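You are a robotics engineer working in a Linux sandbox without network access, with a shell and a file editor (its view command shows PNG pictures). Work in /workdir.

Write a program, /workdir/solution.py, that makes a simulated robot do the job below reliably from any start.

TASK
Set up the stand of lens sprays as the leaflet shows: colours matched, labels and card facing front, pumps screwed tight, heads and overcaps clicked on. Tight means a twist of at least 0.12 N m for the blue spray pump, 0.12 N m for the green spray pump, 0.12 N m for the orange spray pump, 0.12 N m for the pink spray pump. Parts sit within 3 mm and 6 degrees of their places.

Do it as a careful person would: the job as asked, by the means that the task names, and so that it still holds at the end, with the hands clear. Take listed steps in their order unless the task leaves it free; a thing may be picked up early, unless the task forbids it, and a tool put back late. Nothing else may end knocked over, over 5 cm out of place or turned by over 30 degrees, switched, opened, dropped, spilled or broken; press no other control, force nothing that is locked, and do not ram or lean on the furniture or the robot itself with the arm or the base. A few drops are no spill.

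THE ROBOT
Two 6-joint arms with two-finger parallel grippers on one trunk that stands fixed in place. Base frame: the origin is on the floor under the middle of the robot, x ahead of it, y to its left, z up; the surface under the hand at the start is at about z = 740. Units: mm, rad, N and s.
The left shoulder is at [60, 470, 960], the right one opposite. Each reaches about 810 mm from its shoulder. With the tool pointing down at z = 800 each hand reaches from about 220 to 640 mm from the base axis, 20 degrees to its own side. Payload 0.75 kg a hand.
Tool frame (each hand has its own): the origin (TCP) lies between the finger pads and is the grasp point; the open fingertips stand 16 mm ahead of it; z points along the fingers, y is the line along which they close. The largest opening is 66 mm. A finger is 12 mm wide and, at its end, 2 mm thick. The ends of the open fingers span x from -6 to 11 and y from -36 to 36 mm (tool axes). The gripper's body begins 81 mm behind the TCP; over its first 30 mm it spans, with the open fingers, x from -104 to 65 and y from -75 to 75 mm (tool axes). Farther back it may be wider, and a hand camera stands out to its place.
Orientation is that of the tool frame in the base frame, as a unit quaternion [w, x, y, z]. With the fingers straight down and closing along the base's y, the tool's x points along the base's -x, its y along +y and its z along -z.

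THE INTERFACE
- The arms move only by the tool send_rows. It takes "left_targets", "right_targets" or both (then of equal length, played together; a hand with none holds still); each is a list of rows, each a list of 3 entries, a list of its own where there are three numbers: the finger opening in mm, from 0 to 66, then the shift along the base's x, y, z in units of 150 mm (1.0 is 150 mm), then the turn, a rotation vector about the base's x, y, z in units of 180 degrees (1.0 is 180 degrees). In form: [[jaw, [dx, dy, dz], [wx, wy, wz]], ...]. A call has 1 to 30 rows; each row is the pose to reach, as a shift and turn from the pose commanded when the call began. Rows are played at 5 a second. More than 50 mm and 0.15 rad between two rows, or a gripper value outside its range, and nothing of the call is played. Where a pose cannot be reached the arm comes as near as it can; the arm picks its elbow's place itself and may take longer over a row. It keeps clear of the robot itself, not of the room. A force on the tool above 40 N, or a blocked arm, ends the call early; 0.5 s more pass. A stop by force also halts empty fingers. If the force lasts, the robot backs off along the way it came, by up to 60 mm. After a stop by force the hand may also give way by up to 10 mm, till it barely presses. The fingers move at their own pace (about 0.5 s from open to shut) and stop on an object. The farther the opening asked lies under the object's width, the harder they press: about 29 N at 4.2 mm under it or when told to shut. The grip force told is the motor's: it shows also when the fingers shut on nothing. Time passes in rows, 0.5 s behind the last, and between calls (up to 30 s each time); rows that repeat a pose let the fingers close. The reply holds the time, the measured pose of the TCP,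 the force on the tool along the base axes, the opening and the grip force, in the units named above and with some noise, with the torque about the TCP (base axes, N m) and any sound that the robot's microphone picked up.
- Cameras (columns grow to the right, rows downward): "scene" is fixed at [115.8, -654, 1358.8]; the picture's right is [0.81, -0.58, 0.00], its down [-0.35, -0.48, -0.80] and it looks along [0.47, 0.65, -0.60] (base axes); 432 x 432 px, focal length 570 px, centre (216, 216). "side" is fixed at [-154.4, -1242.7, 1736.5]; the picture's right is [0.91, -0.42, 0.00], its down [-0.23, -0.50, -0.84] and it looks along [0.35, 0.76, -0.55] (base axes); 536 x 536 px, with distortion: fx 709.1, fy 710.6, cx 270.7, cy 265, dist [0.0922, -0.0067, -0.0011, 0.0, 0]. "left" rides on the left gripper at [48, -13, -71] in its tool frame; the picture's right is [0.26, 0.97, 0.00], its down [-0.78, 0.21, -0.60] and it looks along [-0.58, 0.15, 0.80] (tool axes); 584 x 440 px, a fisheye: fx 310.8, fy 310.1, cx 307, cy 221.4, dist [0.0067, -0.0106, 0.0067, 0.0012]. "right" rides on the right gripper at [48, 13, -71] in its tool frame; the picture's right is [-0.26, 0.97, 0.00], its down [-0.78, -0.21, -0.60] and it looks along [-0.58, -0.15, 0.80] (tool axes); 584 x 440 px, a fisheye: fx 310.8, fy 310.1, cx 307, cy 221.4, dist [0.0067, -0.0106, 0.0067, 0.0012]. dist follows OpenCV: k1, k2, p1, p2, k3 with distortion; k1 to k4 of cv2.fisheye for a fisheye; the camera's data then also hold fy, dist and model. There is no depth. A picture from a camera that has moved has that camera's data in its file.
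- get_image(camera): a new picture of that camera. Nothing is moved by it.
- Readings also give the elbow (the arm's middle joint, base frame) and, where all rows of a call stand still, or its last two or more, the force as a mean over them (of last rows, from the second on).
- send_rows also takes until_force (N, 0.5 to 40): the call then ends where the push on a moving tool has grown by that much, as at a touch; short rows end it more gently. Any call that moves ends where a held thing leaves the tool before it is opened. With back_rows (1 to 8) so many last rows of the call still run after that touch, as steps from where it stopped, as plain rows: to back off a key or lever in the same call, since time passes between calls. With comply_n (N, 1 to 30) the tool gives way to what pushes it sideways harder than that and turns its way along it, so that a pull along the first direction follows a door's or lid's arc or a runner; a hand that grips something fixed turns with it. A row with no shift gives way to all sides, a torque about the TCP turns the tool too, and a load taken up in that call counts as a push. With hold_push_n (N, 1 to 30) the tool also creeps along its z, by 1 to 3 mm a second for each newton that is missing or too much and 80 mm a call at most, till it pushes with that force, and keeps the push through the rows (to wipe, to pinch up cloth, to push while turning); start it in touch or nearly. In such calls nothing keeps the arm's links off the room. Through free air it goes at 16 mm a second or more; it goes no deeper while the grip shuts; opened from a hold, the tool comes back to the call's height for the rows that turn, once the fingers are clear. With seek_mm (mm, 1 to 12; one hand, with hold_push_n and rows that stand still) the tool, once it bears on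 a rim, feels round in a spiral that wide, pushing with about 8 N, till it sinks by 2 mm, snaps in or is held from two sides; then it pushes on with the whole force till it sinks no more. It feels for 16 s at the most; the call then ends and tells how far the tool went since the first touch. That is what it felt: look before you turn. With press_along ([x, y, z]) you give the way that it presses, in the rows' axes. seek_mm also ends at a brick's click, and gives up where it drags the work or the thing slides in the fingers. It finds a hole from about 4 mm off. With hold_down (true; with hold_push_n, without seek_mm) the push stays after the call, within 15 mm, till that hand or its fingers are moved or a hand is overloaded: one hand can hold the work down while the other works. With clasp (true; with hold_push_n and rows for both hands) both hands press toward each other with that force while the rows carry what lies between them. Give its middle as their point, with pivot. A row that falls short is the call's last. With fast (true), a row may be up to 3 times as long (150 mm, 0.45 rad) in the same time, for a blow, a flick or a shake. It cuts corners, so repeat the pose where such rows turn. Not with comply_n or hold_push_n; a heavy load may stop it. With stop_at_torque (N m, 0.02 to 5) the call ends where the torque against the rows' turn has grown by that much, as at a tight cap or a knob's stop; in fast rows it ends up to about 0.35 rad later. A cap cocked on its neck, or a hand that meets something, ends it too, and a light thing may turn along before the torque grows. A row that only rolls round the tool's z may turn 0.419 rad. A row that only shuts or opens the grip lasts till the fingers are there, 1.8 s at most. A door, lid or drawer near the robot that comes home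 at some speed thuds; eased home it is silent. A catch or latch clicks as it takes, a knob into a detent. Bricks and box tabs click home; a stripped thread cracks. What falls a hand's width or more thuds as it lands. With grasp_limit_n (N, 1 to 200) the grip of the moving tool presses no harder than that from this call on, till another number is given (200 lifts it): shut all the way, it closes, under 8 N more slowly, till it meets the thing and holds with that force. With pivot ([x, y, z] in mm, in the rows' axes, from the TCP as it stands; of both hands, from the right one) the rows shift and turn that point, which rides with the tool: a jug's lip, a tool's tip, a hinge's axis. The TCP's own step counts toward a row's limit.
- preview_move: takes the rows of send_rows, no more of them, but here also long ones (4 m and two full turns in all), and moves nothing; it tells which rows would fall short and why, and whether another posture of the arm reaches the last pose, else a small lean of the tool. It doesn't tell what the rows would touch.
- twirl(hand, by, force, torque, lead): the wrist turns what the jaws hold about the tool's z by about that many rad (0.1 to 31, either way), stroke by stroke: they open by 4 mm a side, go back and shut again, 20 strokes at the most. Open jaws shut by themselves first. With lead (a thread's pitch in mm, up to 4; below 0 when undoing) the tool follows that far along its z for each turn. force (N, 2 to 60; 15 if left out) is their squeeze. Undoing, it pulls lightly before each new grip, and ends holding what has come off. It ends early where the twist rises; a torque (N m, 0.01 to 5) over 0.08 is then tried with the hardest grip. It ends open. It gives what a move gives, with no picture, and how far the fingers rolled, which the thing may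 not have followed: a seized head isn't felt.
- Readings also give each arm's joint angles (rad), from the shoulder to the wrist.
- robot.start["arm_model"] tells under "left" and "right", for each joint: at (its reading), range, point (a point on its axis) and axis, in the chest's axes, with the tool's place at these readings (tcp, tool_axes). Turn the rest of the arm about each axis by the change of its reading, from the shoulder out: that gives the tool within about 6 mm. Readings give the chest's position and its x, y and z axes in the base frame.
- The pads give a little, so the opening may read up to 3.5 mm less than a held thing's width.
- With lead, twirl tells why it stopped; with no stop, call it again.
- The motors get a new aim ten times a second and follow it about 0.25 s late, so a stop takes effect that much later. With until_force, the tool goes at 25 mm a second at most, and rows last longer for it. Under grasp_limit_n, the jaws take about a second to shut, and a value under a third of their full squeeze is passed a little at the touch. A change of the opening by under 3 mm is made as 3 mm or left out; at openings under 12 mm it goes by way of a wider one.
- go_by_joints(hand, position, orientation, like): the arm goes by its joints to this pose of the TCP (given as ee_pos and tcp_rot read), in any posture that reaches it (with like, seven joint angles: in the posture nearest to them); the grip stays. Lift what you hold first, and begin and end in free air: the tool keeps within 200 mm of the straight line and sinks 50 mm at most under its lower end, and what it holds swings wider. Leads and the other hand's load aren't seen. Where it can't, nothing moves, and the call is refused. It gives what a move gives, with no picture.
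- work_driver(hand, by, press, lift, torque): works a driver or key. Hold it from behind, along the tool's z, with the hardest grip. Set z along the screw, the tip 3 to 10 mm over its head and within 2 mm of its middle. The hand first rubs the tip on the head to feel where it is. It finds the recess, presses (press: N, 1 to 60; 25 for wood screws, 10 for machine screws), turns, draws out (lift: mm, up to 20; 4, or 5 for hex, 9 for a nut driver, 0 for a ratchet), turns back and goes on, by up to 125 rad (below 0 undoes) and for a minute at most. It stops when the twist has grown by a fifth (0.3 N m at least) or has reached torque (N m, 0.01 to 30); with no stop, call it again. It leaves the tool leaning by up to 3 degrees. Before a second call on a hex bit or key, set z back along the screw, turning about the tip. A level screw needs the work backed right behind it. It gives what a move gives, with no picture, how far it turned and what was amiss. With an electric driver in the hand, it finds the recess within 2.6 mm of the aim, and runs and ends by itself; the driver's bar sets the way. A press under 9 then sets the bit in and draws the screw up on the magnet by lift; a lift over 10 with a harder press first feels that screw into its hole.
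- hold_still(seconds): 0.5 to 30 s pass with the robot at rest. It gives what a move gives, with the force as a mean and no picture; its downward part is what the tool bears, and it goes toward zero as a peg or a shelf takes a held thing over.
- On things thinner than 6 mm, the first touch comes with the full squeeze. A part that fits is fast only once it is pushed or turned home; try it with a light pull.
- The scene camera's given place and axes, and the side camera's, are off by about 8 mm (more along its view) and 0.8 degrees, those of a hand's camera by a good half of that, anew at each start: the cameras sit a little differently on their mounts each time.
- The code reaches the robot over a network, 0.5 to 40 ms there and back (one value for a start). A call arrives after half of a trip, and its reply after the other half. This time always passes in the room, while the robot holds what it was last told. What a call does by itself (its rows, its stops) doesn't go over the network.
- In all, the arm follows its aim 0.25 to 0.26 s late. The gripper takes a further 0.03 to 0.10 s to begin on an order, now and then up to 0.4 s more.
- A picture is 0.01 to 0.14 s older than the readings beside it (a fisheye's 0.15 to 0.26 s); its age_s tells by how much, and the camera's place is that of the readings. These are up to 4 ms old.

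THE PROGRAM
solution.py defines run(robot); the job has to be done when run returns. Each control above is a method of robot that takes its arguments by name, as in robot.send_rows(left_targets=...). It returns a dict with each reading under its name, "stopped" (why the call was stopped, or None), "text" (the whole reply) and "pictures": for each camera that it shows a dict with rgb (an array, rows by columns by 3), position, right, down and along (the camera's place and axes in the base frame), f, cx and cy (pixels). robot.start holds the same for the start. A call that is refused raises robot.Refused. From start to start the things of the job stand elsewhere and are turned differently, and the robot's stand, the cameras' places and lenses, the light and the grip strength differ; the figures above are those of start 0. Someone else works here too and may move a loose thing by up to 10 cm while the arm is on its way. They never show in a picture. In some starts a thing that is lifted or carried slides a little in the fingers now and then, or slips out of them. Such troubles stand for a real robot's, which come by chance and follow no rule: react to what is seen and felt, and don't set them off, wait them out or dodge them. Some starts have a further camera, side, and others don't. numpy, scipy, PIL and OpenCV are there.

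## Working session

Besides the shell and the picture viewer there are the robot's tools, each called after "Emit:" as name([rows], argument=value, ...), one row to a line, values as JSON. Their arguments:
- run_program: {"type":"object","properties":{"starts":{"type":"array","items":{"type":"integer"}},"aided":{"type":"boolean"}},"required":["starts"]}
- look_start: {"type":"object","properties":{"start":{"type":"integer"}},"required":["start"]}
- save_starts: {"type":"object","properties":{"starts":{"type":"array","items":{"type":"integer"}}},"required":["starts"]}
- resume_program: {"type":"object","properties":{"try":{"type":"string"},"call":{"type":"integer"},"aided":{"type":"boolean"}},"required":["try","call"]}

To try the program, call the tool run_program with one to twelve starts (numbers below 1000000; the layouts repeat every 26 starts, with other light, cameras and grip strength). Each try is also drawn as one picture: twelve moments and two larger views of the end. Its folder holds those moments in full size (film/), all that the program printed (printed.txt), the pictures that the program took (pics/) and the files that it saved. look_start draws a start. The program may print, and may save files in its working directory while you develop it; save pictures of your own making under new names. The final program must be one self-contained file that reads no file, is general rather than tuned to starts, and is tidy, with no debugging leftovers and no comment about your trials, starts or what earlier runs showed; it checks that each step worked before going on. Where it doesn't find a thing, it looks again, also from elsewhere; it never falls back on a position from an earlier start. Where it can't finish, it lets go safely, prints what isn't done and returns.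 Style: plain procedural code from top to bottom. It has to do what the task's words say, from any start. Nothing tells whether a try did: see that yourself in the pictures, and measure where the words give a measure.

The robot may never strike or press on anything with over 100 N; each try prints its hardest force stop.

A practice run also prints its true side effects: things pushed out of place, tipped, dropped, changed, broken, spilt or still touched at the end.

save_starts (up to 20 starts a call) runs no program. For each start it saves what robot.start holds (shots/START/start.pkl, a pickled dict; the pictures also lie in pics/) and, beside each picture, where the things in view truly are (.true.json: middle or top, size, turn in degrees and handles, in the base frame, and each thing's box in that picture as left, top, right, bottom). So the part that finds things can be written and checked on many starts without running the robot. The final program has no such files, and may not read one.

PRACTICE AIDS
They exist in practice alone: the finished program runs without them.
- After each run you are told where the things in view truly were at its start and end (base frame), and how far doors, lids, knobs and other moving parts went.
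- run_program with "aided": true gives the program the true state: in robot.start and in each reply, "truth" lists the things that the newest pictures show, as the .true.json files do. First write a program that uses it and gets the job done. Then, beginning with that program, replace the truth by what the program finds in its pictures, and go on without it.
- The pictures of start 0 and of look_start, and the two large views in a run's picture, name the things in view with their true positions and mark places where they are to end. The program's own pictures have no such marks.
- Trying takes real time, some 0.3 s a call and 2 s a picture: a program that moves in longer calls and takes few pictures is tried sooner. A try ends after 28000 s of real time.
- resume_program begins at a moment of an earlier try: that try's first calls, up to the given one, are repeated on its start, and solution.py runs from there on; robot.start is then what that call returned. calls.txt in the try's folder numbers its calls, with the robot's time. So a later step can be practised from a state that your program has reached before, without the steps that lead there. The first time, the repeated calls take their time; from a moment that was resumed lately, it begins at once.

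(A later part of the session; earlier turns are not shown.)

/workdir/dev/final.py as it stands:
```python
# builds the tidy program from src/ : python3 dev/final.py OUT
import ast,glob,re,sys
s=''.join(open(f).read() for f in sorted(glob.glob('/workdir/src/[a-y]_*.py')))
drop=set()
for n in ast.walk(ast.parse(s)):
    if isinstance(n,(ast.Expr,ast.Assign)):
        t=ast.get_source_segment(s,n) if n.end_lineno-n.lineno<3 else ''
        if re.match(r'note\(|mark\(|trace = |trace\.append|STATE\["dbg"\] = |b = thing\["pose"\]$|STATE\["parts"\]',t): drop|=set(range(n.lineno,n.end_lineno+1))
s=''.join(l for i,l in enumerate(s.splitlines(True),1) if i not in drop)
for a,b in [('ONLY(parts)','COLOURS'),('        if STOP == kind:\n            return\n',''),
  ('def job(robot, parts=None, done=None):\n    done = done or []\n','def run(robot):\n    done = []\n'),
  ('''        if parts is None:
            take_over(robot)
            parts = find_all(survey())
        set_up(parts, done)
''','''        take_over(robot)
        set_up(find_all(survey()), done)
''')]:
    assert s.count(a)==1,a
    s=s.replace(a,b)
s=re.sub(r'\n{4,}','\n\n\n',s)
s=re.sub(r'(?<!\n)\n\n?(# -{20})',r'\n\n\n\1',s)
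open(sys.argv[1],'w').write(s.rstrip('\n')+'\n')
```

Emit:
run_program(starts=[2,4,5,6,8,9,10,12,13,17,24,25], aided=true)

```text
start 2: the program ran to its end; ended at 548 s after 371 calls; force stops 0; side effects: none; picture: runs/030_start2/film.png
truly, at the start (base frame, mm): blue atomiser bottle middle [365.0, 283.0, 786.0], turned 0.0 degrees; green atomiser bottle middle [292.0, 37.0, 786.0], turned -28.0 degrees; orange atomiser bottle middle [311.0, 121.0, 786.0], turned 6.0 degrees; pink atomiser bottle middle [482.0, 304.0, 786.0], turned 22.0 degrees; header card middle [590.0, 180.0, 835.0], turned -90.0 degrees; blue spray pump middle [588.0, -115.0, 795.0], turned -90.0 degrees; blue spray head middle [443.0, -235.0, 756.0], turned -90.0 degrees; blue overcap middle [383.0, -170.0, 762.0], turned -90.0 degrees; green spray pump middle [588.0, -235.0, 795.0], turned -90.0 degrees; green spray head middle [503.0, -235.0, 756.0], turned -90.0 degrees; green overcap middle [337.0, -186.0, 760.0], turned 117.0 degrees; orange spray pump middle [588.0, -55.0, 795.0], turned -90.0 degrees; orange spray head middle [458.0, -179.0, 756.0], turned 2.0 degrees; orange overcap middle [383.0, -235.0, 762.0], turned -90.0 degrees; pink spray pump middle [588.0, -175.0, 795.0], turned -90.0 degrees; pink spray head middle [503.0, -170.0, 756.0], turned -90.0 degrees
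truly, at the end (base frame, mm): blue atomiser bottle middle [365.0, 283.0, 786.0], turned 0.0 degrees; green atomiser bottle middle [460.0, 50.0, 796.0], turned -90.0 degrees; orange atomiser bottle middle [311.0, 121.0, 786.0], turned 6.0 degrees; pink atomiser bottle middle [482.0, 304.0, 786.0], turned 22.0 degrees; header card middle [589.0, 180.0, 835.0], turned -90.0 degrees; blue spray pump middle [588.0, -115.0, 795.0], turned -90.0 degrees; blue spray head middle [443.0, -235.0, 756.0], turned -90.0 degrees; blue overcap middle [383.0, -170.0, 762.0], turned -90.0 degrees; green spray pump middle [475.0, 20.0, 793.0], turned -60.0 degrees; green spray head middle [503.0, -235.0, 756.0], turned -90.0 degrees; green overcap middle [336.0, -187.0, 760.0], turned -153.0 degrees; orange spray pump middle [588.0, -55.0, 795.0], turned -90.0 degrees; orange spray head middle [458.0, -179.0, 756.0], turned 2.0 degrees; orange overcap middle [383.0, -235.0, 762.0], turned -90.0 degrees; pink spray pump middle [588.0, -175.0, 795.0], turned -90.0 degrees; pink spray head middle [503.0, -170.0, 756.0], turned -90.0 degrees
green bottle: dropped
green pump: dropped
green pump: no way is found to move the green pump
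green pump: no way is found to move the green pump
green pump: no way is found to move the green pump
green pump: no way is found to move the green pump
green pump: no way is found to move the green pump
green pump: no way is found to move the green pump
green pump: no way is found to move the green pump
green pump: no way is found to move the green pump
green pump: no way is found to move the green pump
green pump: no way is found to move the green pump
green pump: no way is found to move the green pump
Not done: blue bottle, orange bottle, pink bottle, blue pump, green pump, orange pump, pink pump, blue head, green head, orange head, pink head, blue cap, green cap, orange cap, pink cap, card

start 4: the program ran to its end; ended at 820 s after 641 calls; force stops 0; side effects: none; picture: runs/030_start4/film.png
truly, at the start (base frame, mm): blue atomiser bottle middle [288.0, 264.0, 786.0], turned -132.0 degrees; green atomiser bottle middle [310.0, 110.0, 786.0], turned -25.0 degrees; orange atomiser bottle middle [363.0, 18.0, 786.0], turned 39.0 degrees; pink atomiser bottle middle [377.0, 82.0, 786.0], turned 62.0 degrees; header card middle [590.0, 230.0, 835.0], turned -90.0 degrees; blue spray pump middle [588.0, -65.0, 795.0], turned -90.0 degrees; blue spray head middle [443.0, -185.0, 756.0], turned -90.0 degrees; blue overcap middle [383.0, -120.0, 762.0], turned -90.0 degrees; green spray pump middle [588.0, -185.0, 795.0], turned -90.0 degrees; green spray head middle [503.0, -185.0, 756.0], turned -90.0 degrees; green overcap middle [323.0, -120.0, 762.0], turned -90.0 degrees; orange spray pump middle [588.0, -5.0, 795.0], turned -90.0 degrees; orange spray head middle [443.0, -120.0, 756.0], turned -90.0 degrees; orange overcap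 middle [380.0, -202.0, 760.0], turned -152.0 degrees; pink spray pump middle [588.0, -125.0, 795.0], turned -90.0 degrees; pink spray head middle [503.0, -120.0, 756.0], turned -90.0 degrees
truly, at the end (base frame, mm): blue atomiser bottle middle [288.0, 264.0, 786.0], turned -132.0 degrees; green atomiser bottle middle [462.0, 97.0, 796.0], turned -90.0 degrees; orange atomiser bottle middle [363.0, 18.0, 786.0], turned 39.0 degrees; pink atomiser bottle middle [377.0, 82.0, 786.0], turned 62.0 degrees; header card middle [588.0, 230.0, 835.0], turned -90.0 degrees; blue spray pump middle [588.0, -65.0, 795.0], turned -90.0 degrees; blue spray head middle [443.0, -185.0, 756.0], turned -90.0 degrees; blue overcap middle [379.0, -120.0, 762.0], turned -94.0 degrees; green spray pump middle [462.0, 97.0, 811.0], turned 65.0 degrees; green spray head middle [462.0, 97.0, 851.0], turned -87.0 degrees; green overcap middle [462.0, 97.0, 850.0], turned -93.0 degrees; orange spray pump middle [588.0, -5.0, 795.0], turned -90.0 degrees; orange spray head middle [443.0, -121.0, 756.0], turned -88.0 degrees; orange overcap middle [381.0, -204.0, 760.0], turned -62.0 degrees; pink spray pump middle [588.0, -125.0, 795.0], turned -90.0 degrees; pink spray head middle [492.0, -150.0, 756.0], turned -3.0 degrees
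green bottle: dropped
green pump: dropped
green head: dropped
green cap: dropped
Not done: blue bottle, orange bottle, pink bottle, blue pump, orange pump, pink pump, blue head, orange head, pink head, blue cap, orange cap, pink cap, card

start 5: the program ran to its end; ended at 1299 s after 882 calls; force stops 0; side effects: sp cover pink on the floor; picture: runs/030_start5/film.png
truly, at the start (base frame, mm): blue atomiser bottle middle [418.0, 253.0, 786.0], turned -27.0 degrees; green atomiser bottle middle [342.0, 254.0, 786.0], turned -2.0 degrees; orange atomiser bottle middle [281.0, 231.0, 786.0], turned 18.0 degrees; pink atomiser bottle middle [325.0, 67.0, 786.0], turned 112.0 degrees; header card middle [590.0, 130.0, 835.0], turned -90.0 degrees; blue spray pump middle [588.0, -165.0, 795.0], turned -90.0 degrees; blue spray head middle [443.0, -285.0, 756.0], turned -90.0 degrees; blue overcap middle [383.0, -220.0, 762.0], turned -90.0 degrees; green spray pump middle [588.0, -285.0, 795.0], turned -90.0 degrees; green spray head middle [503.0, -285.0, 756.0], turned -90.0 degrees; green overcap middle [304.0, -214.0, 760.0], turned 75.0 degrees; orange spray pump middle [588.0, -105.0, 795.0], turned -90.0 degrees; orange spray head middle [443.0, -220.0, 756.0], turned -90.0 degrees; orange overcap middle [383.0, -285.0, 762.0], turned -90.0 degrees; pink spray pump middle [588.0, -225.0, 795.0], turned -90.0 degrees; pink spray head middle [503.0, -220.0, 756.0], turned -90.0 degrees
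truly, at the end (base frame, mm): blue atomiser bottle middle [418.0, 253.0, 786.0], turned -27.0 degrees; green atomiser bottle middle [342.0, 254.0, 786.0], turned -2.0 degrees; orange atomiser bottle middle [281.0, 231.0, 786.0], turned 18.0 degrees; pink atomiser bottle middle [460.0, -121.0, 796.0], turned -90.0 degrees; header card middle [588.0, 130.0, 835.0], turned -90.0 degrees; blue spray pump middle [588.0, -165.0, 795.0], turned -90.0 degrees; blue spray head middle [443.0, -285.0, 756.0], turned -90.0 degrees; blue overcap middle [383.0, -220.0, 762.0], turned -90.0 degrees; green spray pump middle [588.0, -285.0, 795.0], turned -90.0 degrees; green spray head middle [503.0, -285.0, 756.0], turned -90.0 degrees; green overcap middle [358.0, -229.0, 760.0], turned 165.0 degrees; orange spray pump middle [588.0, -105.0, 795.0], turned -90.0 degrees; orange spray head middle [425.0, -218.0, 756.0], turned -101.0 degrees; orange overcap middle [383.0, -285.0, 762.0], turned -90.0 degrees; pink spray pump middle [460.0, -121.0, 811.0], turned 15.0 degrees; pink spray head middle [460.0, -121.0, 851.0], turned -89.0 degrees
pink bottle: dropped
pink pump: dropped
pink head: dropped
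pink head: the pink pump is not where it was
pink head: the pink head is not found
pink head: the pink head is not found
pink cap: dropped
pink cap: no way is found to move the pink cap
pink cap: the pink cap is not found
pink cap: the pink cap is not found
pink cap: no way is found to move the pink cap
pink cap: no way is found to move the pink cap
pink cap: no way is found to move the pink cap
pink cap: the pink cap is not found
enough

start 6: the program ran to its end; ended at 916 s after 464 calls; force stops 0; side effects: none; picture: runs/030_start6/film.png
truly, at the start (base frame, mm): blue atomiser bottle middle [420.0, -92.0, 786.0], turned -8.0 degrees; green atomiser bottle middle [473.0, -8.0, 786.0], turned -103.0 degrees; orange atomiser bottle middle [606.0, 230.0, 786.0], turned 61.0 degrees; pink atomiser bottle middle [511.0, 246.0, 786.0], turned -59.0 degrees; header card middle [690.0, 130.0, 835.0], turned -90.0 degrees; blue spray pump middle [688.0, -165.0, 795.0], turned -90.0 degrees; blue spray head middle [549.0, -298.0, 756.0], turned 155.0 degrees; blue overcap middle [481.0, -237.0, 760.0], turned -4.0 degrees; green spray pump middle [688.0, -285.0, 795.0], turned -90.0 degrees; green spray head middle [603.0, -285.0, 756.0], turned -90.0 degrees; green overcap middle [435.0, -232.0, 760.0], turned -156.0 degrees; orange spray pump middle [688.0, -105.0, 795.0], turned -90.0 degrees; orange spray head middle [543.0, -220.0, 756.0], turned -90.0 degrees; orange overcap middle [483.0, -285.0, 762.0], turned -90.0 degrees; pink spray pump middle [688.0, -225.0, 795.0], turned -90.0 degrees; pink spray head middle [603.0, -220.0, 756.0], turned -90.0 degrees
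truly, at the end (base frame, mm): blue atomiser bottle middle [420.0, -92.0, 786.0], turned -8.0 degrees; green atomiser bottle middle [473.0, -8.0, 786.0], turned -103.0 degrees; orange atomiser bottle middle [606.0, 230.0, 786.0], turned 61.0 degrees; pink atomiser bottle middle [560.0, -119.0, 796.0], turned -90.0 degrees; header card middle [690.0, 130.0, 835.0], turned -90.0 degrees; blue spray pump middle [688.0, -165.0, 795.0], turned -90.0 degrees; blue spray head middle [549.0, -298.0, 756.0], turned 155.0 degrees; blue overcap middle [481.0, -239.0, 760.0], turned -94.0 degrees; green spray pump middle [688.0, -285.0, 795.0], turned -90.0 degrees; green spray head middle [603.0, -285.0, 756.0], turned -90.0 degrees; green overcap middle [434.0, -230.0, 760.0], turned 114.0 degrees; orange spray pump middle [688.0, -105.0, 795.0], turned -90.0 degrees; orange spray head middle [543.0, -220.0, 756.0], turned -90.0 degrees; orange overcap middle [483.0, -285.0, 762.0], turned -90.0 degrees; pink spray pump middle [650.0, -154.0, 774.0], turned -51.0 degrees; pink spray head middle [603.0, -220.0, 756.0], turned -90.0 degrees
pink bottle: dropped
pink pump: dropped
pink pump: the pink pump is not found
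pink pump: the pink pump is not found
pink pump: the pink pump is not found
pink pump: the pink pump is not found
pink pump: the pink pump is not found
pink pump: the pink pump is not found
pink pump: the pink pump is not found
pink pump: the pink pump is not found
pink pump: the pink pump is not found
pink pump: the pink pump is not found
pink pump: the pink pump is not found
Not done: blue bottle, green bottle, orange bottle, blue pump, green pump, orange pump, pink pump, blue head, green head, orange head, pink head, blue cap, green cap, orange cap, pink cap, card

start 8: the program ran to its end; ended at 1128 s after 435 calls; force stops 0; side effects: none; picture: runs/030_start8/film.png
truly, at the start (base frame, mm): blue atomiser bottle middle [501.0, 273.0, 786.0], turned -47.0 degrees; green atomiser bottle middle [342.0, 10.0, 786.0], turned 56.0 degrees; orange atomiser bottle middle [313.0, -102.0, 786.0], turned -5.0 degrees; pink atomiser bottle middle [372.0, 205.0, 786.0], turned -30.0 degrees; header card middle [590.0, 180.0, 835.0], turned -90.0 degrees; blue spray pump middle [588.0, -115.0, 795.0], turned -90.0 degrees; blue spray head middle [443.0, -235.0, 756.0], turned -90.0 degrees; blue overcap middle [396.0, -166.0, 760.0], turned -163.0 degrees; green spray pump middle [588.0, -235.0, 795.0], turned -90.0 degrees; green spray head middle [503.0, -235.0, 756.0], turned -90.0 degrees; green overcap middle [329.0, -180.0, 760.0], turned 147.0 degrees; orange spray pump middle [588.0, -55.0, 795.0], turned -90.0 degrees; orange spray head middle [443.0, -170.0, 756.0], turned -90.0 degrees; orange overcap middle [383.0, -235.0, 762.0], turned -90.0 degrees; pink spray pump middle [588.0, -175.0, 795.0], turned -90.0 degrees; pink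 spray head middle [503.0, -170.0, 756.0], turned -90.0 degrees
truly, at the end (base frame, mm): blue atomiser bottle middle [501.0, 273.0, 786.0], turned -47.0 degrees; green atomiser bottle middle [342.0, 10.0, 786.0], turned 55.0 degrees; orange atomiser bottle middle [392.0, -48.0, 777.0], turned -76.0 degrees; pink atomiser bottle middle [372.0, 205.0, 786.0], turned -30.0 degrees; header card middle [590.0, 180.0, 835.0], turned -90.0 degrees; blue spray pump middle [588.0, -115.0, 795.0], turned -90.0 degrees; blue spray head middle [443.0, -235.0, 756.0], turned -90.0 degrees; blue overcap middle [396.0, -164.0, 760.0], turned 107.0 degrees; green spray pump middle [588.0, -235.0, 795.0], turned -90.0 degrees; green spray head middle [503.0, -235.0, 756.0], turned -90.0 degrees; green overcap middle [330.0, -179.0, 760.0], turned 57.0 degrees; orange spray pump middle [588.0, -55.0, 795.0], turned -90.0 degrees; orange spray head middle [443.0, -170.0, 756.0], turned -90.0 degrees; orange overcap middle [383.0, -235.0, 762.0], turned -90.0 degrees; pink spray pump middle [588.0, -175.0, 795.0], turned -90.0 degrees; pink spray head middle [503.0, -170.0, 756.0], turned -90.0 degrees
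orange bottle: dropped
orange bottle: the orange bottle is not found
orange bottle: the orange bottle is not found
orange bottle: the orange bottle is not found
orange bottle: the orange bottle is not found
orange bottle: the orange bottle is not found
orange bottle: the orange bottle is not found
orange bottle: the orange bottle is not found
orange bottle: the orange bottle is not found
orange bottle: the orange bottle is not found
orange bottle: the orange bottle is not found
orange bottle: the orange bottle is not found
Not done: blue bottle, green bottle, orange bottle, pink bottle, blue pump, green pump, orange pump, pink pump, blue head, green head, orange head, pink head, blue cap, green cap, orange cap, pink cap, card

start 9: the program ran to its end; ended at 433 s after 283 calls; force stops 0; side effects: none; picture: runs/030_start9/film.png
truly, at the start (base frame, mm): blue atomiser bottle middle [306.0, 208.0, 786.0], turned 49.0 degrees; green atomiser bottle middle [391.0, 139.0, 786.0], turned -100.0 degrees; orange atomiser bottle middle [371.0, 7.0, 786.0], turned -70.0 degrees; pink atomiser bottle middle [316.0, 298.0, 786.0], turned 157.0 degrees; header card middle [590.0, 180.0, 835.0], turned -90.0 degrees; blue spray pump middle [588.0, -115.0, 795.0], turned -90.0 degrees; blue spray head middle [429.0, -244.0, 756.0], turned 168.0 degrees; blue overcap middle [383.0, -170.0, 762.0], turned -90.0 degrees; green spray pump middle [588.0, -235.0, 795.0], turned -90.0 degrees; green spray head middle [503.0, -235.0, 756.0], turned -90.0 degrees; green overcap middle [323.0, -189.0, 760.0], turned 2.0 degrees; orange spray pump middle [588.0, -55.0, 795.0], turned -90.0 degrees; orange spray head middle [443.0, -170.0, 756.0], turned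 -90.0 degrees; orange overcap middle [366.0, -246.0, 760.0], turned -120.0 degrees; pink spray pump middle [588.0, -175.0, 795.0], turned -90.0 degrees; pink spray head middle [503.0, -170.0, 756.0], turned -90.0 degrees
truly, at the end (base frame, mm): blue atomiser bottle middle [460.0, 112.0, 796.0], turned -90.0 degrees; green atomiser bottle middle [391.0, 139.0, 786.0], turned -100.0 degrees; orange atomiser bottle middle [371.0, 7.0, 786.0], turned -70.0 degrees; pink atomiser bottle middle [316.0, 298.0, 786.0], turned 157.0 degrees; header card middle [590.0, 180.0, 835.0], turned -90.0 degrees; blue spray pump middle [565.0, 22.0, 761.0], turned -58.0 degrees; blue spray head middle [429.0, -244.0, 756.0], turned 168.0 degrees; blue overcap middle [383.0, -170.0, 762.0], turned -90.0 degrees; green spray pump middle [588.0, -235.0, 795.0], turned -90.0 degrees; green spray head middle [503.0, -235.0, 756.0], turned -90.0 degrees; green overcap middle [323.0, -187.0, 760.0], turned 91.0 degrees; orange spray pump middle [588.0, -55.0, 795.0], turned -90.0 degrees; orange spray head middle [443.0, -170.0, 756.0], turned -90.0 degrees; orange overcap middle [365.0, -245.0, 760.0], turned 150.0 degrees; pink spray pump middle [588.0, -175.0, 795.0], turned -90.0 degrees; pink spray head middle [503.0, -170.0, 756.0], turned -90.0 degrees
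blue bottle: dropped
blue pump: dropped
blue pump: no way is found to move the blue pump
blue pump: no way is found to move the blue pump
blue pump: no way is found to move the blue pump
blue pump: no way is found to move the blue pump
blue pump: no way is found to move the blue pump
blue pump: no way is found to move the blue pump
blue pump: no way is found to move the blue pump
blue pump: no way is found to move the blue pump
blue pump: no way is found to move the blue pump
blue pump: no way is found to move the blue pump
blue pump: no way is found to move the blue pump
Not done: green bottle, orange bottle, pink bottle, blue pump, green pump, orange pump, pink pump, blue head, green head, orange head, pink head, blue cap, green cap, orange cap, pink cap, card

start 10: the program ran to its end; ended at 450 s after 315 calls; force stops 0; side effects: none; picture: runs/030_start10/film.png
truly, at the start (base frame, mm): blue atomiser bottle middle [285.0, 12.0, 786.0], turned 116.0 degrees; green atomiser bottle middle [340.0, 188.0, 786.0], turned -89.0 degrees; orange atomiser bottle middle [339.0, 261.0, 786.0], turned 135.0 degrees; pink atomiser bottle middle [332.0, -92.0, 786.0], turned 141.0 degrees; header card middle [590.0, 130.0, 835.0], turned -90.0 degrees; blue spray pump middle [588.0, -165.0, 795.0], turned -90.0 degrees; blue spray head middle [443.0, -285.0, 756.0], turned -90.0 degrees; blue overcap middle [383.0, -220.0, 762.0], turned -90.0 degrees; green spray pump middle [588.0, -285.0, 795.0], turned -90.0 degrees; green spray head middle [503.0, -285.0, 756.0], turned -90.0 degrees; green overcap middle [332.0, -205.0, 760.0], turned 128.0 degrees; orange spray pump middle [588.0, -105.0, 795.0], turned -90.0 degrees; orange spray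 head middle [443.0, -220.0, 756.0], turned -90.0 degrees; orange overcap middle [383.0, -285.0, 762.0], turned -90.0 degrees; pink spray pump middle [588.0, -225.0, 795.0], turned -90.0 degrees; pink spray head middle [503.0, -220.0, 756.0], turned -90.0 degrees
truly, at the end (base frame, mm): blue atomiser bottle middle [285.0, 12.0, 786.0], turned 116.0 degrees; green atomiser bottle middle [340.0, 188.0, 786.0], turned -89.0 degrees; orange atomiser bottle middle [339.0, 261.0, 786.0], turned 135.0 degrees; pink atomiser bottle middle [460.0, -119.0, 796.0], turned -90.0 degrees; header card middle [590.0, 130.0, 835.0], turned -90.0 degrees; blue spray pump middle [588.0, -165.0, 795.0], turned -90.0 degrees; blue spray head middle [443.0, -285.0, 756.0], turned -90.0 degrees; blue overcap middle [383.0, -220.0, 762.0], turned -90.0 degrees; green spray pump middle [588.0, -285.0, 795.0], turned -90.0 degrees; green spray head middle [503.0, -285.0, 756.0], turned -90.0 degrees; green overcap middle [334.0, -204.0, 760.0], turned 37.0 degrees; orange spray pump middle [588.0, -105.0, 795.0], turned -90.0 degrees; orange spray head middle [443.0, -220.0, 756.0], turned -90.0 degrees; orange overcap middle [383.0, -285.0, 762.0], turned -90.0 degrees; pink spray pump middle [536.0, -212.0, 761.0], turned 168.0 degrees; pink spray head middle [503.0, -220.0, 756.0], turned -90.0 degrees
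pink bottle: dropped
pink pump: dropped
pink pump: no way is found to move the pink pump
pink pump: no way is found to move the pink pump
pink pump: no way is found to move the pink pump
pink pump: no way is found to move the pink pump
pink pump: no way is found to move the pink pump
pink pump: no way is found to move the pink pump
pink pump: no way is found to move the pink pump
pink pump: no way is found to move the pink pump
pink pump: no way is found to move the pink pump
pink pump: no way is found to move the pink pump
pink pump: no way is found to move the pink pump
Not done: blue bottle, green bottle, orange bottle, blue pump, green pump, orange pump, pink pump, blue head, green head, orange head, pink head, blue cap, green cap, orange cap, pink cap, card

start 12: the program ran to its end; ended at 1331 s after 546 calls; force stops 0; side effects: sp bottle pink on the floor; picture: runs/030_start12/film.png
truly, at the start (base frame, mm): blue atomiser bottle middle [372.0, -72.0, 786.0], turned 179.0 degrees; green atomiser bottle middle [581.0, 177.0, 786.0], turned 175.0 degrees; orange atomiser bottle middle [397.0, -151.0, 786.0], turned 174.0 degrees; pink atomiser bottle middle [357.0, 36.0, 786.0], turned 4.0 degrees; header card middle [640.0, 80.0, 835.0], turned -90.0 degrees; blue spray pump middle [638.0, -215.0, 795.0], turned -90.0 degrees; blue spray head middle [493.0, -335.0, 756.0], turned -90.0 degrees; blue overcap middle [433.0, -270.0, 762.0], turned -90.0 degrees; green spray pump middle [638.0, -335.0, 795.0], turned -90.0 degrees; green spray head middle [553.0, -335.0, 756.0], turned -90.0 degrees; green overcap middle [373.0, -270.0, 762.0], turned -90.0 degrees; orange spray pump middle [638.0, -155.0, 795.0], turned -90.0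 degrees; orange spray head middle [487.0, -256.0, 756.0], turned -102.0 degrees; orange overcap middle [433.0, -335.0, 762.0], turned -90.0 degrees; pink spray pump middle [638.0, -275.0, 795.0], turned -90.0 degrees; pink spray head middle [553.0, -270.0, 756.0], turned -90.0 degrees
truly, at the end (base frame, mm): blue atomiser bottle middle [372.0, -72.0, 786.0], turned 179.0 degrees; green atomiser bottle middle [581.0, 177.0, 786.0], turned 175.0 degrees; orange atomiser bottle middle [397.0, -151.0, 786.0], turned 174.0 degrees; pink atomiser bottle middle [329.0, -175.0, 17.0], turned 20.0 degrees; header card middle [640.0, 80.0, 835.0], turned -90.0 degrees; blue spray pump middle [638.0, -215.0, 795.0], turned -90.0 degrees; blue spray head middle [493.0, -335.0, 756.0], turned -90.0 degrees; blue overcap middle [433.0, -270.0, 762.0], turned -90.0 degrees; green spray pump middle [638.0, -335.0, 795.0], turned -90.0 degrees; green spray head middle [553.0, -335.0, 756.0], turned -90.0 degrees; green overcap middle [373.0, -270.0, 762.0], turned -90.0 degrees; orange spray pump middle [638.0, -155.0, 795.0], turned -90.0 degrees; orange spray head middle [487.0, -256.0, 756.0], turned -102.0 degrees; orange overcap middle [433.0, -335.0, 762.0], turned -90.0 degrees; pink spray pump middle [638.0, -275.0, 795.0], turned -90.0 degrees; pink spray head middle [553.0, -270.0, 756.0], turned -90.0 degrees
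pink bottle: dropped
pink bottle: the pink bottle is not found
pink bottle: the pink bottle is not found
pink bottle: the pink bottle is not found
pink bottle: the pink bottle is not found
pink bottle: the pink bottle is not found
pink bottle: the pink bottle is not found
pink bottle: the pink bottle is not found
pink bottle: the pink bottle is not found
pink bottle: the pink bottle is not found
pink bottle: the pink bottle is not found
pink bottle: the pink bottle is not found
Not done: blue bottle, green bottle, orange bottle, pink bottle, blue pump, green pump, orange pump, pink pump, blue head, green head, orange head, pink head, blue cap, green cap, orange cap, pink cap, card

start 13: the program ran to its end; ended at 1336 s after 647 calls; force stops 0; side effects: none; picture: runs/030_start13/film.png
truly, at the start (base frame, mm): blue atomiser bottle middle [299.0, 286.0, 786.0], turned -143.0 degrees; green atomiser bottle middle [392.0, 344.0, 786.0], turned 158.0 degrees; orange atomiser bottle middle [436.0, 279.0, 786.0], turned -8.0 degrees; pink atomiser bottle middle [390.0, 109.0, 786.0], turned 9.0 degrees; header card middle [590.0, 230.0, 835.0], turned -90.0 degrees; blue spray pump middle [588.0, -65.0, 795.0], turned -90.0 degrees; blue spray head middle [443.0, -185.0, 756.0], turned -90.0 degrees; blue overcap middle [374.0, -103.0, 760.0], turned 51.0 degrees; green spray pump middle [588.0, -185.0, 795.0], turned -90.0 degrees; green spray head middle [503.0, -185.0, 756.0], turned -90.0 degrees; green overcap middle [323.0, -120.0, 762.0], turned -90.0 degrees; orange spray pump middle [588.0, -5.0, 795.0], turned -90.0 degrees; orange spray head middle [443.0, -120.0, 756.0], turned -90.0 degrees; orange overcap middle [371.0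, -199.0, 760.0], turned 80.0 degrees; pink spray pump middle [588.0, -125.0, 795.0], turned -90.0 degrees; pink spray head middle [503.0, -120.0, 756.0], turned -90.0 degrees
truly, at the end (base frame, mm): blue atomiser bottle middle [462.0, 159.0, 796.0], turned -91.0 degrees; green atomiser bottle middle [397.0, 355.0, 786.0], turned 150.0 degrees; orange atomiser bottle middle [436.0, 279.0, 786.0], turned -8.0 degrees; pink atomiser bottle middle [390.0, 109.0, 786.0], turned 9.0 degrees; header card middle [589.0, 230.0, 835.0], turned -90.0 degrees; blue spray pump middle [529.0, 102.0, 774.0], turned -65.0 degrees; blue spray head middle [443.0, -185.0, 756.0], turned -90.0 degrees; blue overcap middle [373.0, -102.0, 760.0], turned 141.0 degrees; green spray pump middle [588.0, -185.0, 795.0], turned -90.0 degrees; green spray head middle [503.0, -185.0, 756.0], turned -90.0 degrees; green overcap middle [323.0, -120.0, 762.0], turned -90.0 degrees; orange spray pump middle [588.0, -5.0, 795.0], turned -90.0 degrees; orange spray head middle [443.0, -120.0, 756.0], turned -90.0 degrees; orange overcap middle [369.0, -199.0, 760.0], turned 170.0 degrees; pink spray pump middle [588.0, -125.0, 795.0], turned -90.0 degrees; pink spray head middle [503.0, -120.0, 756.0], turned -90.0 degrees
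blue bottle: dropped
blue pump: dropped
blue pump: the blue pump is not found
blue pump: the blue pump is not found
blue pump: the blue pump is not found
blue pump: the blue pump is not found
blue pump: the blue pump is not found
blue pump: the blue pump is not found
blue pump: the blue pump is not found
blue pump: the blue pump is not found
blue pump: the blue pump is not found
blue pump: the blue pump is not found
blue pump: the blue pump is not found
Not done: green bottle, orange bottle, pink bottle, blue pump, green pump, orange pump, pink pump, blue head, green head, orange head, pink head, blue cap, green cap, orange cap, pink cap, card

start 17: the program ran to its end; ended at 1044 s after 791 calls; force stops 0; side effects: none; picture: runs/030_start17/film.png
truly, at the start (base frame, mm): blue atomiser bottle middle [298.0, 97.0, 786.0], turned 71.0 degrees; green atomiser bottle middle [299.0, 357.0, 786.0], turned 71.0 degrees; orange atomiser bottle middle [412.0, 310.0, 786.0], turned 25.0 degrees; pink atomiser bottle middle [491.0, 335.0, 786.0], turned -118.0 degrees; header card middle [590.0, 230.0, 835.0], turned -90.0 degrees; blue spray pump middle [588.0, -65.0, 795.0], turned -90.0 degrees; blue spray head middle [435.0, -203.0, 756.0], turned -40.0 degrees; blue overcap middle [383.0, -120.0, 762.0], turned -90.0 degrees; green spray pump middle [588.0, -185.0, 795.0], turned -90.0 degrees; green spray head middle [503.0, -185.0, 756.0], turned -90.0 degrees; green overcap middle [323.0, -120.0, 762.0], turned -90.0 degrees; orange spray pump middle [588.0, -5.0, 795.0], turned -90.0 degrees; orange spray head middle [443.0, -120.0, 756.0], turned -90.0 degrees; orange overcap middle [383.0, -185.0, 762.0], turned -90.0 degrees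; pink spray pump middle [588.0, -125.0, 795.0], turned -90.0 degrees; pink spray head middle [489.0, -117.0, 756.0], turned 139.0 degrees
truly, at the end (base frame, mm): blue atomiser bottle middle [298.0, 97.0, 786.0], turned 71.0 degrees; green atomiser bottle middle [299.0, 357.0, 786.0], turned 71.0 degrees; orange atomiser bottle middle [412.0, 310.0, 786.0], turned 25.0 degrees; pink atomiser bottle middle [459.0, -21.0, 796.0], turned -89.0 degrees; header card middle [588.0, 230.0, 835.0], turned -90.0 degrees; blue spray pump middle [588.0, -65.0, 795.0], turned -90.0 degrees; blue spray head middle [438.0, -205.0, 756.0], turned -41.0 degrees; blue overcap middle [383.0, -121.0, 762.0], turned -89.0 degrees; green spray pump middle [588.0, -185.0, 795.0], turned -90.0 degrees; green spray head middle [503.0, -185.0, 756.0], turned -90.0 degrees; green overcap middle [323.0, -120.0, 762.0], turned -90.0 degrees; orange spray pump middle [588.0, -5.0, 795.0], turned -90.0 degrees; orange spray head middle [483.0, -106.0, 756.0], turned -79.0 degrees; orange overcap middle [383.0, -185.0, 762.0], turned -90.0 degrees; pink spray pump middle [459.0, -21.0, 811.0], turned 98.0 degrees; pink spray head middle [459.0, -21.0, 851.0], turned -88.0 degrees
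pink bottle: dropped
pink pump: dropped
pink head: dropped
pink cap: dropped
Not done: blue bottle, green bottle, orange bottle, blue pump, green pump, orange pump, blue head, green head, orange head, blue cap, green cap, orange cap, card

start 24: the program ran to its end; ended at 1064 s after 524 calls; force stops 0; side effects: none; picture: runs/030_start24/film.png
truly, at the start (base frame, mm): blue atomiser bottle middle [354.0, 252.0, 786.0], turned -36.0 degrees; green atomiser bottle middle [491.0, 230.0, 786.0], turned 44.0 degrees; orange atomiser bottle middle [445.0, 306.0, 786.0], turned 35.0 degrees; pink atomiser bottle middle [441.0, 21.0, 786.0], turned -28.0 degrees; header card middle [640.0, 180.0, 835.0], turned -90.0 degrees; blue spray pump middle [638.0, -115.0, 795.0], turned -90.0 degrees; blue spray head middle [493.0, -235.0, 756.0], turned -90.0 degrees; blue overcap middle [450.0, -186.0, 760.0], turned 153.0 degrees; green spray pump middle [638.0, -235.0, 795.0], turned -90.0 degrees; green spray head middle [553.0, -235.0, 756.0], turned -90.0 degrees; green overcap middle [373.0, -170.0, 762.0], turned -90.0 degrees; orange spray pump middle [638.0, -55.0, 795.0], turned -90.0 degrees; orange spray head middle [493.0, -170.0, 756.0], turned -90.0 degrees; orange overcap middle [433.0, -235.0, 762.0], turned -90.0 degrees; pink spray pump middle [638.0, -175.0, 795.0], turned -90.0 degrees; pink spray head middle [553.0, -170.0, 756.0], turned -90.0 degrees
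truly, at the end (base frame, mm): blue atomiser bottle middle [354.0, 252.0, 786.0], turned -36.0 degrees; green atomiser bottle middle [511.0, 48.0, 796.0], turned -90.0 degrees; orange atomiser bottle middle [445.0, 306.0, 786.0], turned 35.0 degrees; pink atomiser bottle middle [441.0, 21.0, 786.0], turned -28.0 degrees; header card middle [639.0, 180.0, 835.0], turned -90.0 degrees; blue spray pump middle [638.0, -115.0, 795.0], turned -90.0 degrees; blue spray head middle [493.0, -235.0, 756.0], turned -90.0 degrees; blue overcap middle [451.0, -185.0, 760.0], turned 63.0 degrees; green spray pump middle [603.0, -186.0, 761.0], turned -169.0 degrees; green spray head middle [553.0, -235.0, 756.0], turned -90.0 degrees; green overcap middle [373.0, -170.0, 762.0], turned -90.0 degrees; orange spray pump middle [638.0, -55.0, 795.0], turned -90.0 degrees; orange spray head middle [493.0, -170.0, 756.0], turned -90.0 degrees; orange overcap middle [433.0, -235.0, 762.0], turned -90.0 degrees; pink spray pump middle [638.0, -175.0, 795.0], turned -90.0 degrees; pink spray head middle [553.0, -170.0, 756.0], turned -90.0 degrees
green bottle: dropped
green bottle: the green bottle is not found
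green bottle: the green bottle is not found
green bottle: the green bottle is not found
green bottle: the green bottle is not found
green bottle: the green bottle is not found
green bottle: the green bottle is no longer where it was
green bottle: the green bottle is not found
green pump: dropped
green pump: no way is found to move the green pump
green pump: no way is found to move the green pump
green pump: no way is found to move the green pump
green pump: no way is found to move the green pump
green pump: no way is found to move the green pump
enough

start 25: the program ran to its end; ended at 1044 s after 473 calls; force stops 0; side effects: none; picture: runs/030_start25/film.png
truly, at the start (base frame, mm): blue atomiser bottle middle [448.0, 90.0, 786.0], turned 87.0 degrees; green atomiser bottle middle [594.0, 126.0, 786.0], turned -48.0 degrees; orange atomiser bottle middle [332.0, 61.0, 786.0], turned -154.0 degrees; pink atomiser bottle middle [437.0, 203.0, 786.0], turned -79.0 degrees; header card middle [640.0, 80.0, 835.0], turned -90.0 degrees; blue spray pump middle [638.0, -215.0, 795.0], turned -90.0 degrees; blue spray head middle [493.0, -335.0, 756.0], turned -90.0 degrees; blue overcap middle [433.0, -270.0, 762.0], turned -90.0 degrees; green spray pump middle [638.0, -335.0, 795.0], turned -90.0 degrees; green spray head middle [553.0, -335.0, 756.0], turned -90.0 degrees; green overcap middle [373.0, -270.0, 762.0], turned -90.0 degrees; orange spray pump middle [638.0, -155.0, 795.0], turned -90.0 degrees; orange spray head middle [473.0, -285.0, 756.0], turned -78.0 degrees; orange overcap middle [429.0, -326.0, 760.0], turned -65.0 degrees; pink spray pump middle [638.0, -275.0, 795.0], turned -90.0 degrees; pink spray head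 middle [553.0, -270.0, 756.0], turned -90.0 degrees
truly, at the end (base frame, mm): blue atomiser bottle middle [512.0, 8.0, 796.0], turned -90.0 degrees; green atomiser bottle middle [594.0, 126.0, 786.0], turned -48.0 degrees; orange atomiser bottle middle [332.0, 61.0, 786.0], turned -154.0 degrees; pink atomiser bottle middle [437.0, 203.0, 786.0], turned -79.0 degrees; header card middle [639.0, 80.0, 835.0], turned -90.0 degrees; blue spray pump middle [559.0, -116.0, 805.0], turned 14.0 degrees; blue spray head middle [493.0, -335.0, 756.0], turned -90.0 degrees; blue overcap middle [433.0, -270.0, 762.0], turned -90.0 degrees; green spray pump middle [638.0, -335.0, 795.0], turned -90.0 degrees; green spray head middle [553.0, -335.0, 756.0], turned -90.0 degrees; green overcap middle [373.0, -270.0, 762.0], turned -90.0 degrees; orange spray pump middle [638.0, -155.0, 795.0], turned -90.0 degrees; orange spray head middle [473.0, -285.0, 756.0], turned -78.0 degrees; orange overcap middle [428.0, -327.0, 760.0], turned -155.0 degrees; pink spray pump middle [638.0, -275.0, 795.0], turned -90.0 degrees; pink spray head middle [553.0, -270.0, 756.0], turned -90.0 degrees
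blue bottle: dropped
blue pump: dropped
blue pump: the blue pump is not found
blue pump: the blue pump is not found
blue pump: the blue pump is not found
blue pump: the blue pump is not found
blue pump: the blue pump is not found
blue pump: the blue pump is not found
blue pump: the blue pump is not found
blue pump: the blue pump is not found
blue pump: the blue pump is not found
blue pump: the blue pump is not found
blue pump: the blue pump is not found
Not done: green bottle, orange bottle, pink bottle, blue pump, green pump, orange pump, pink pump, blue head, green head, orange head, pink head, blue cap, green cap, orange cap, pink cap, card
```

```bash
cd /workdir && python3 dev/final.py solution.py && python3 dev/names.py solution.py; wc -l solution.py; ls runs | tail -5; df -h /workdir | tail -1
```

```text
unused {'total'} in colour_match
unused globals ['run']
2323 solution.py
030_start4
030_start5
030_start6
030_start8
030_start9
/dev/vda        252G  8.9G   73G  11% /
```

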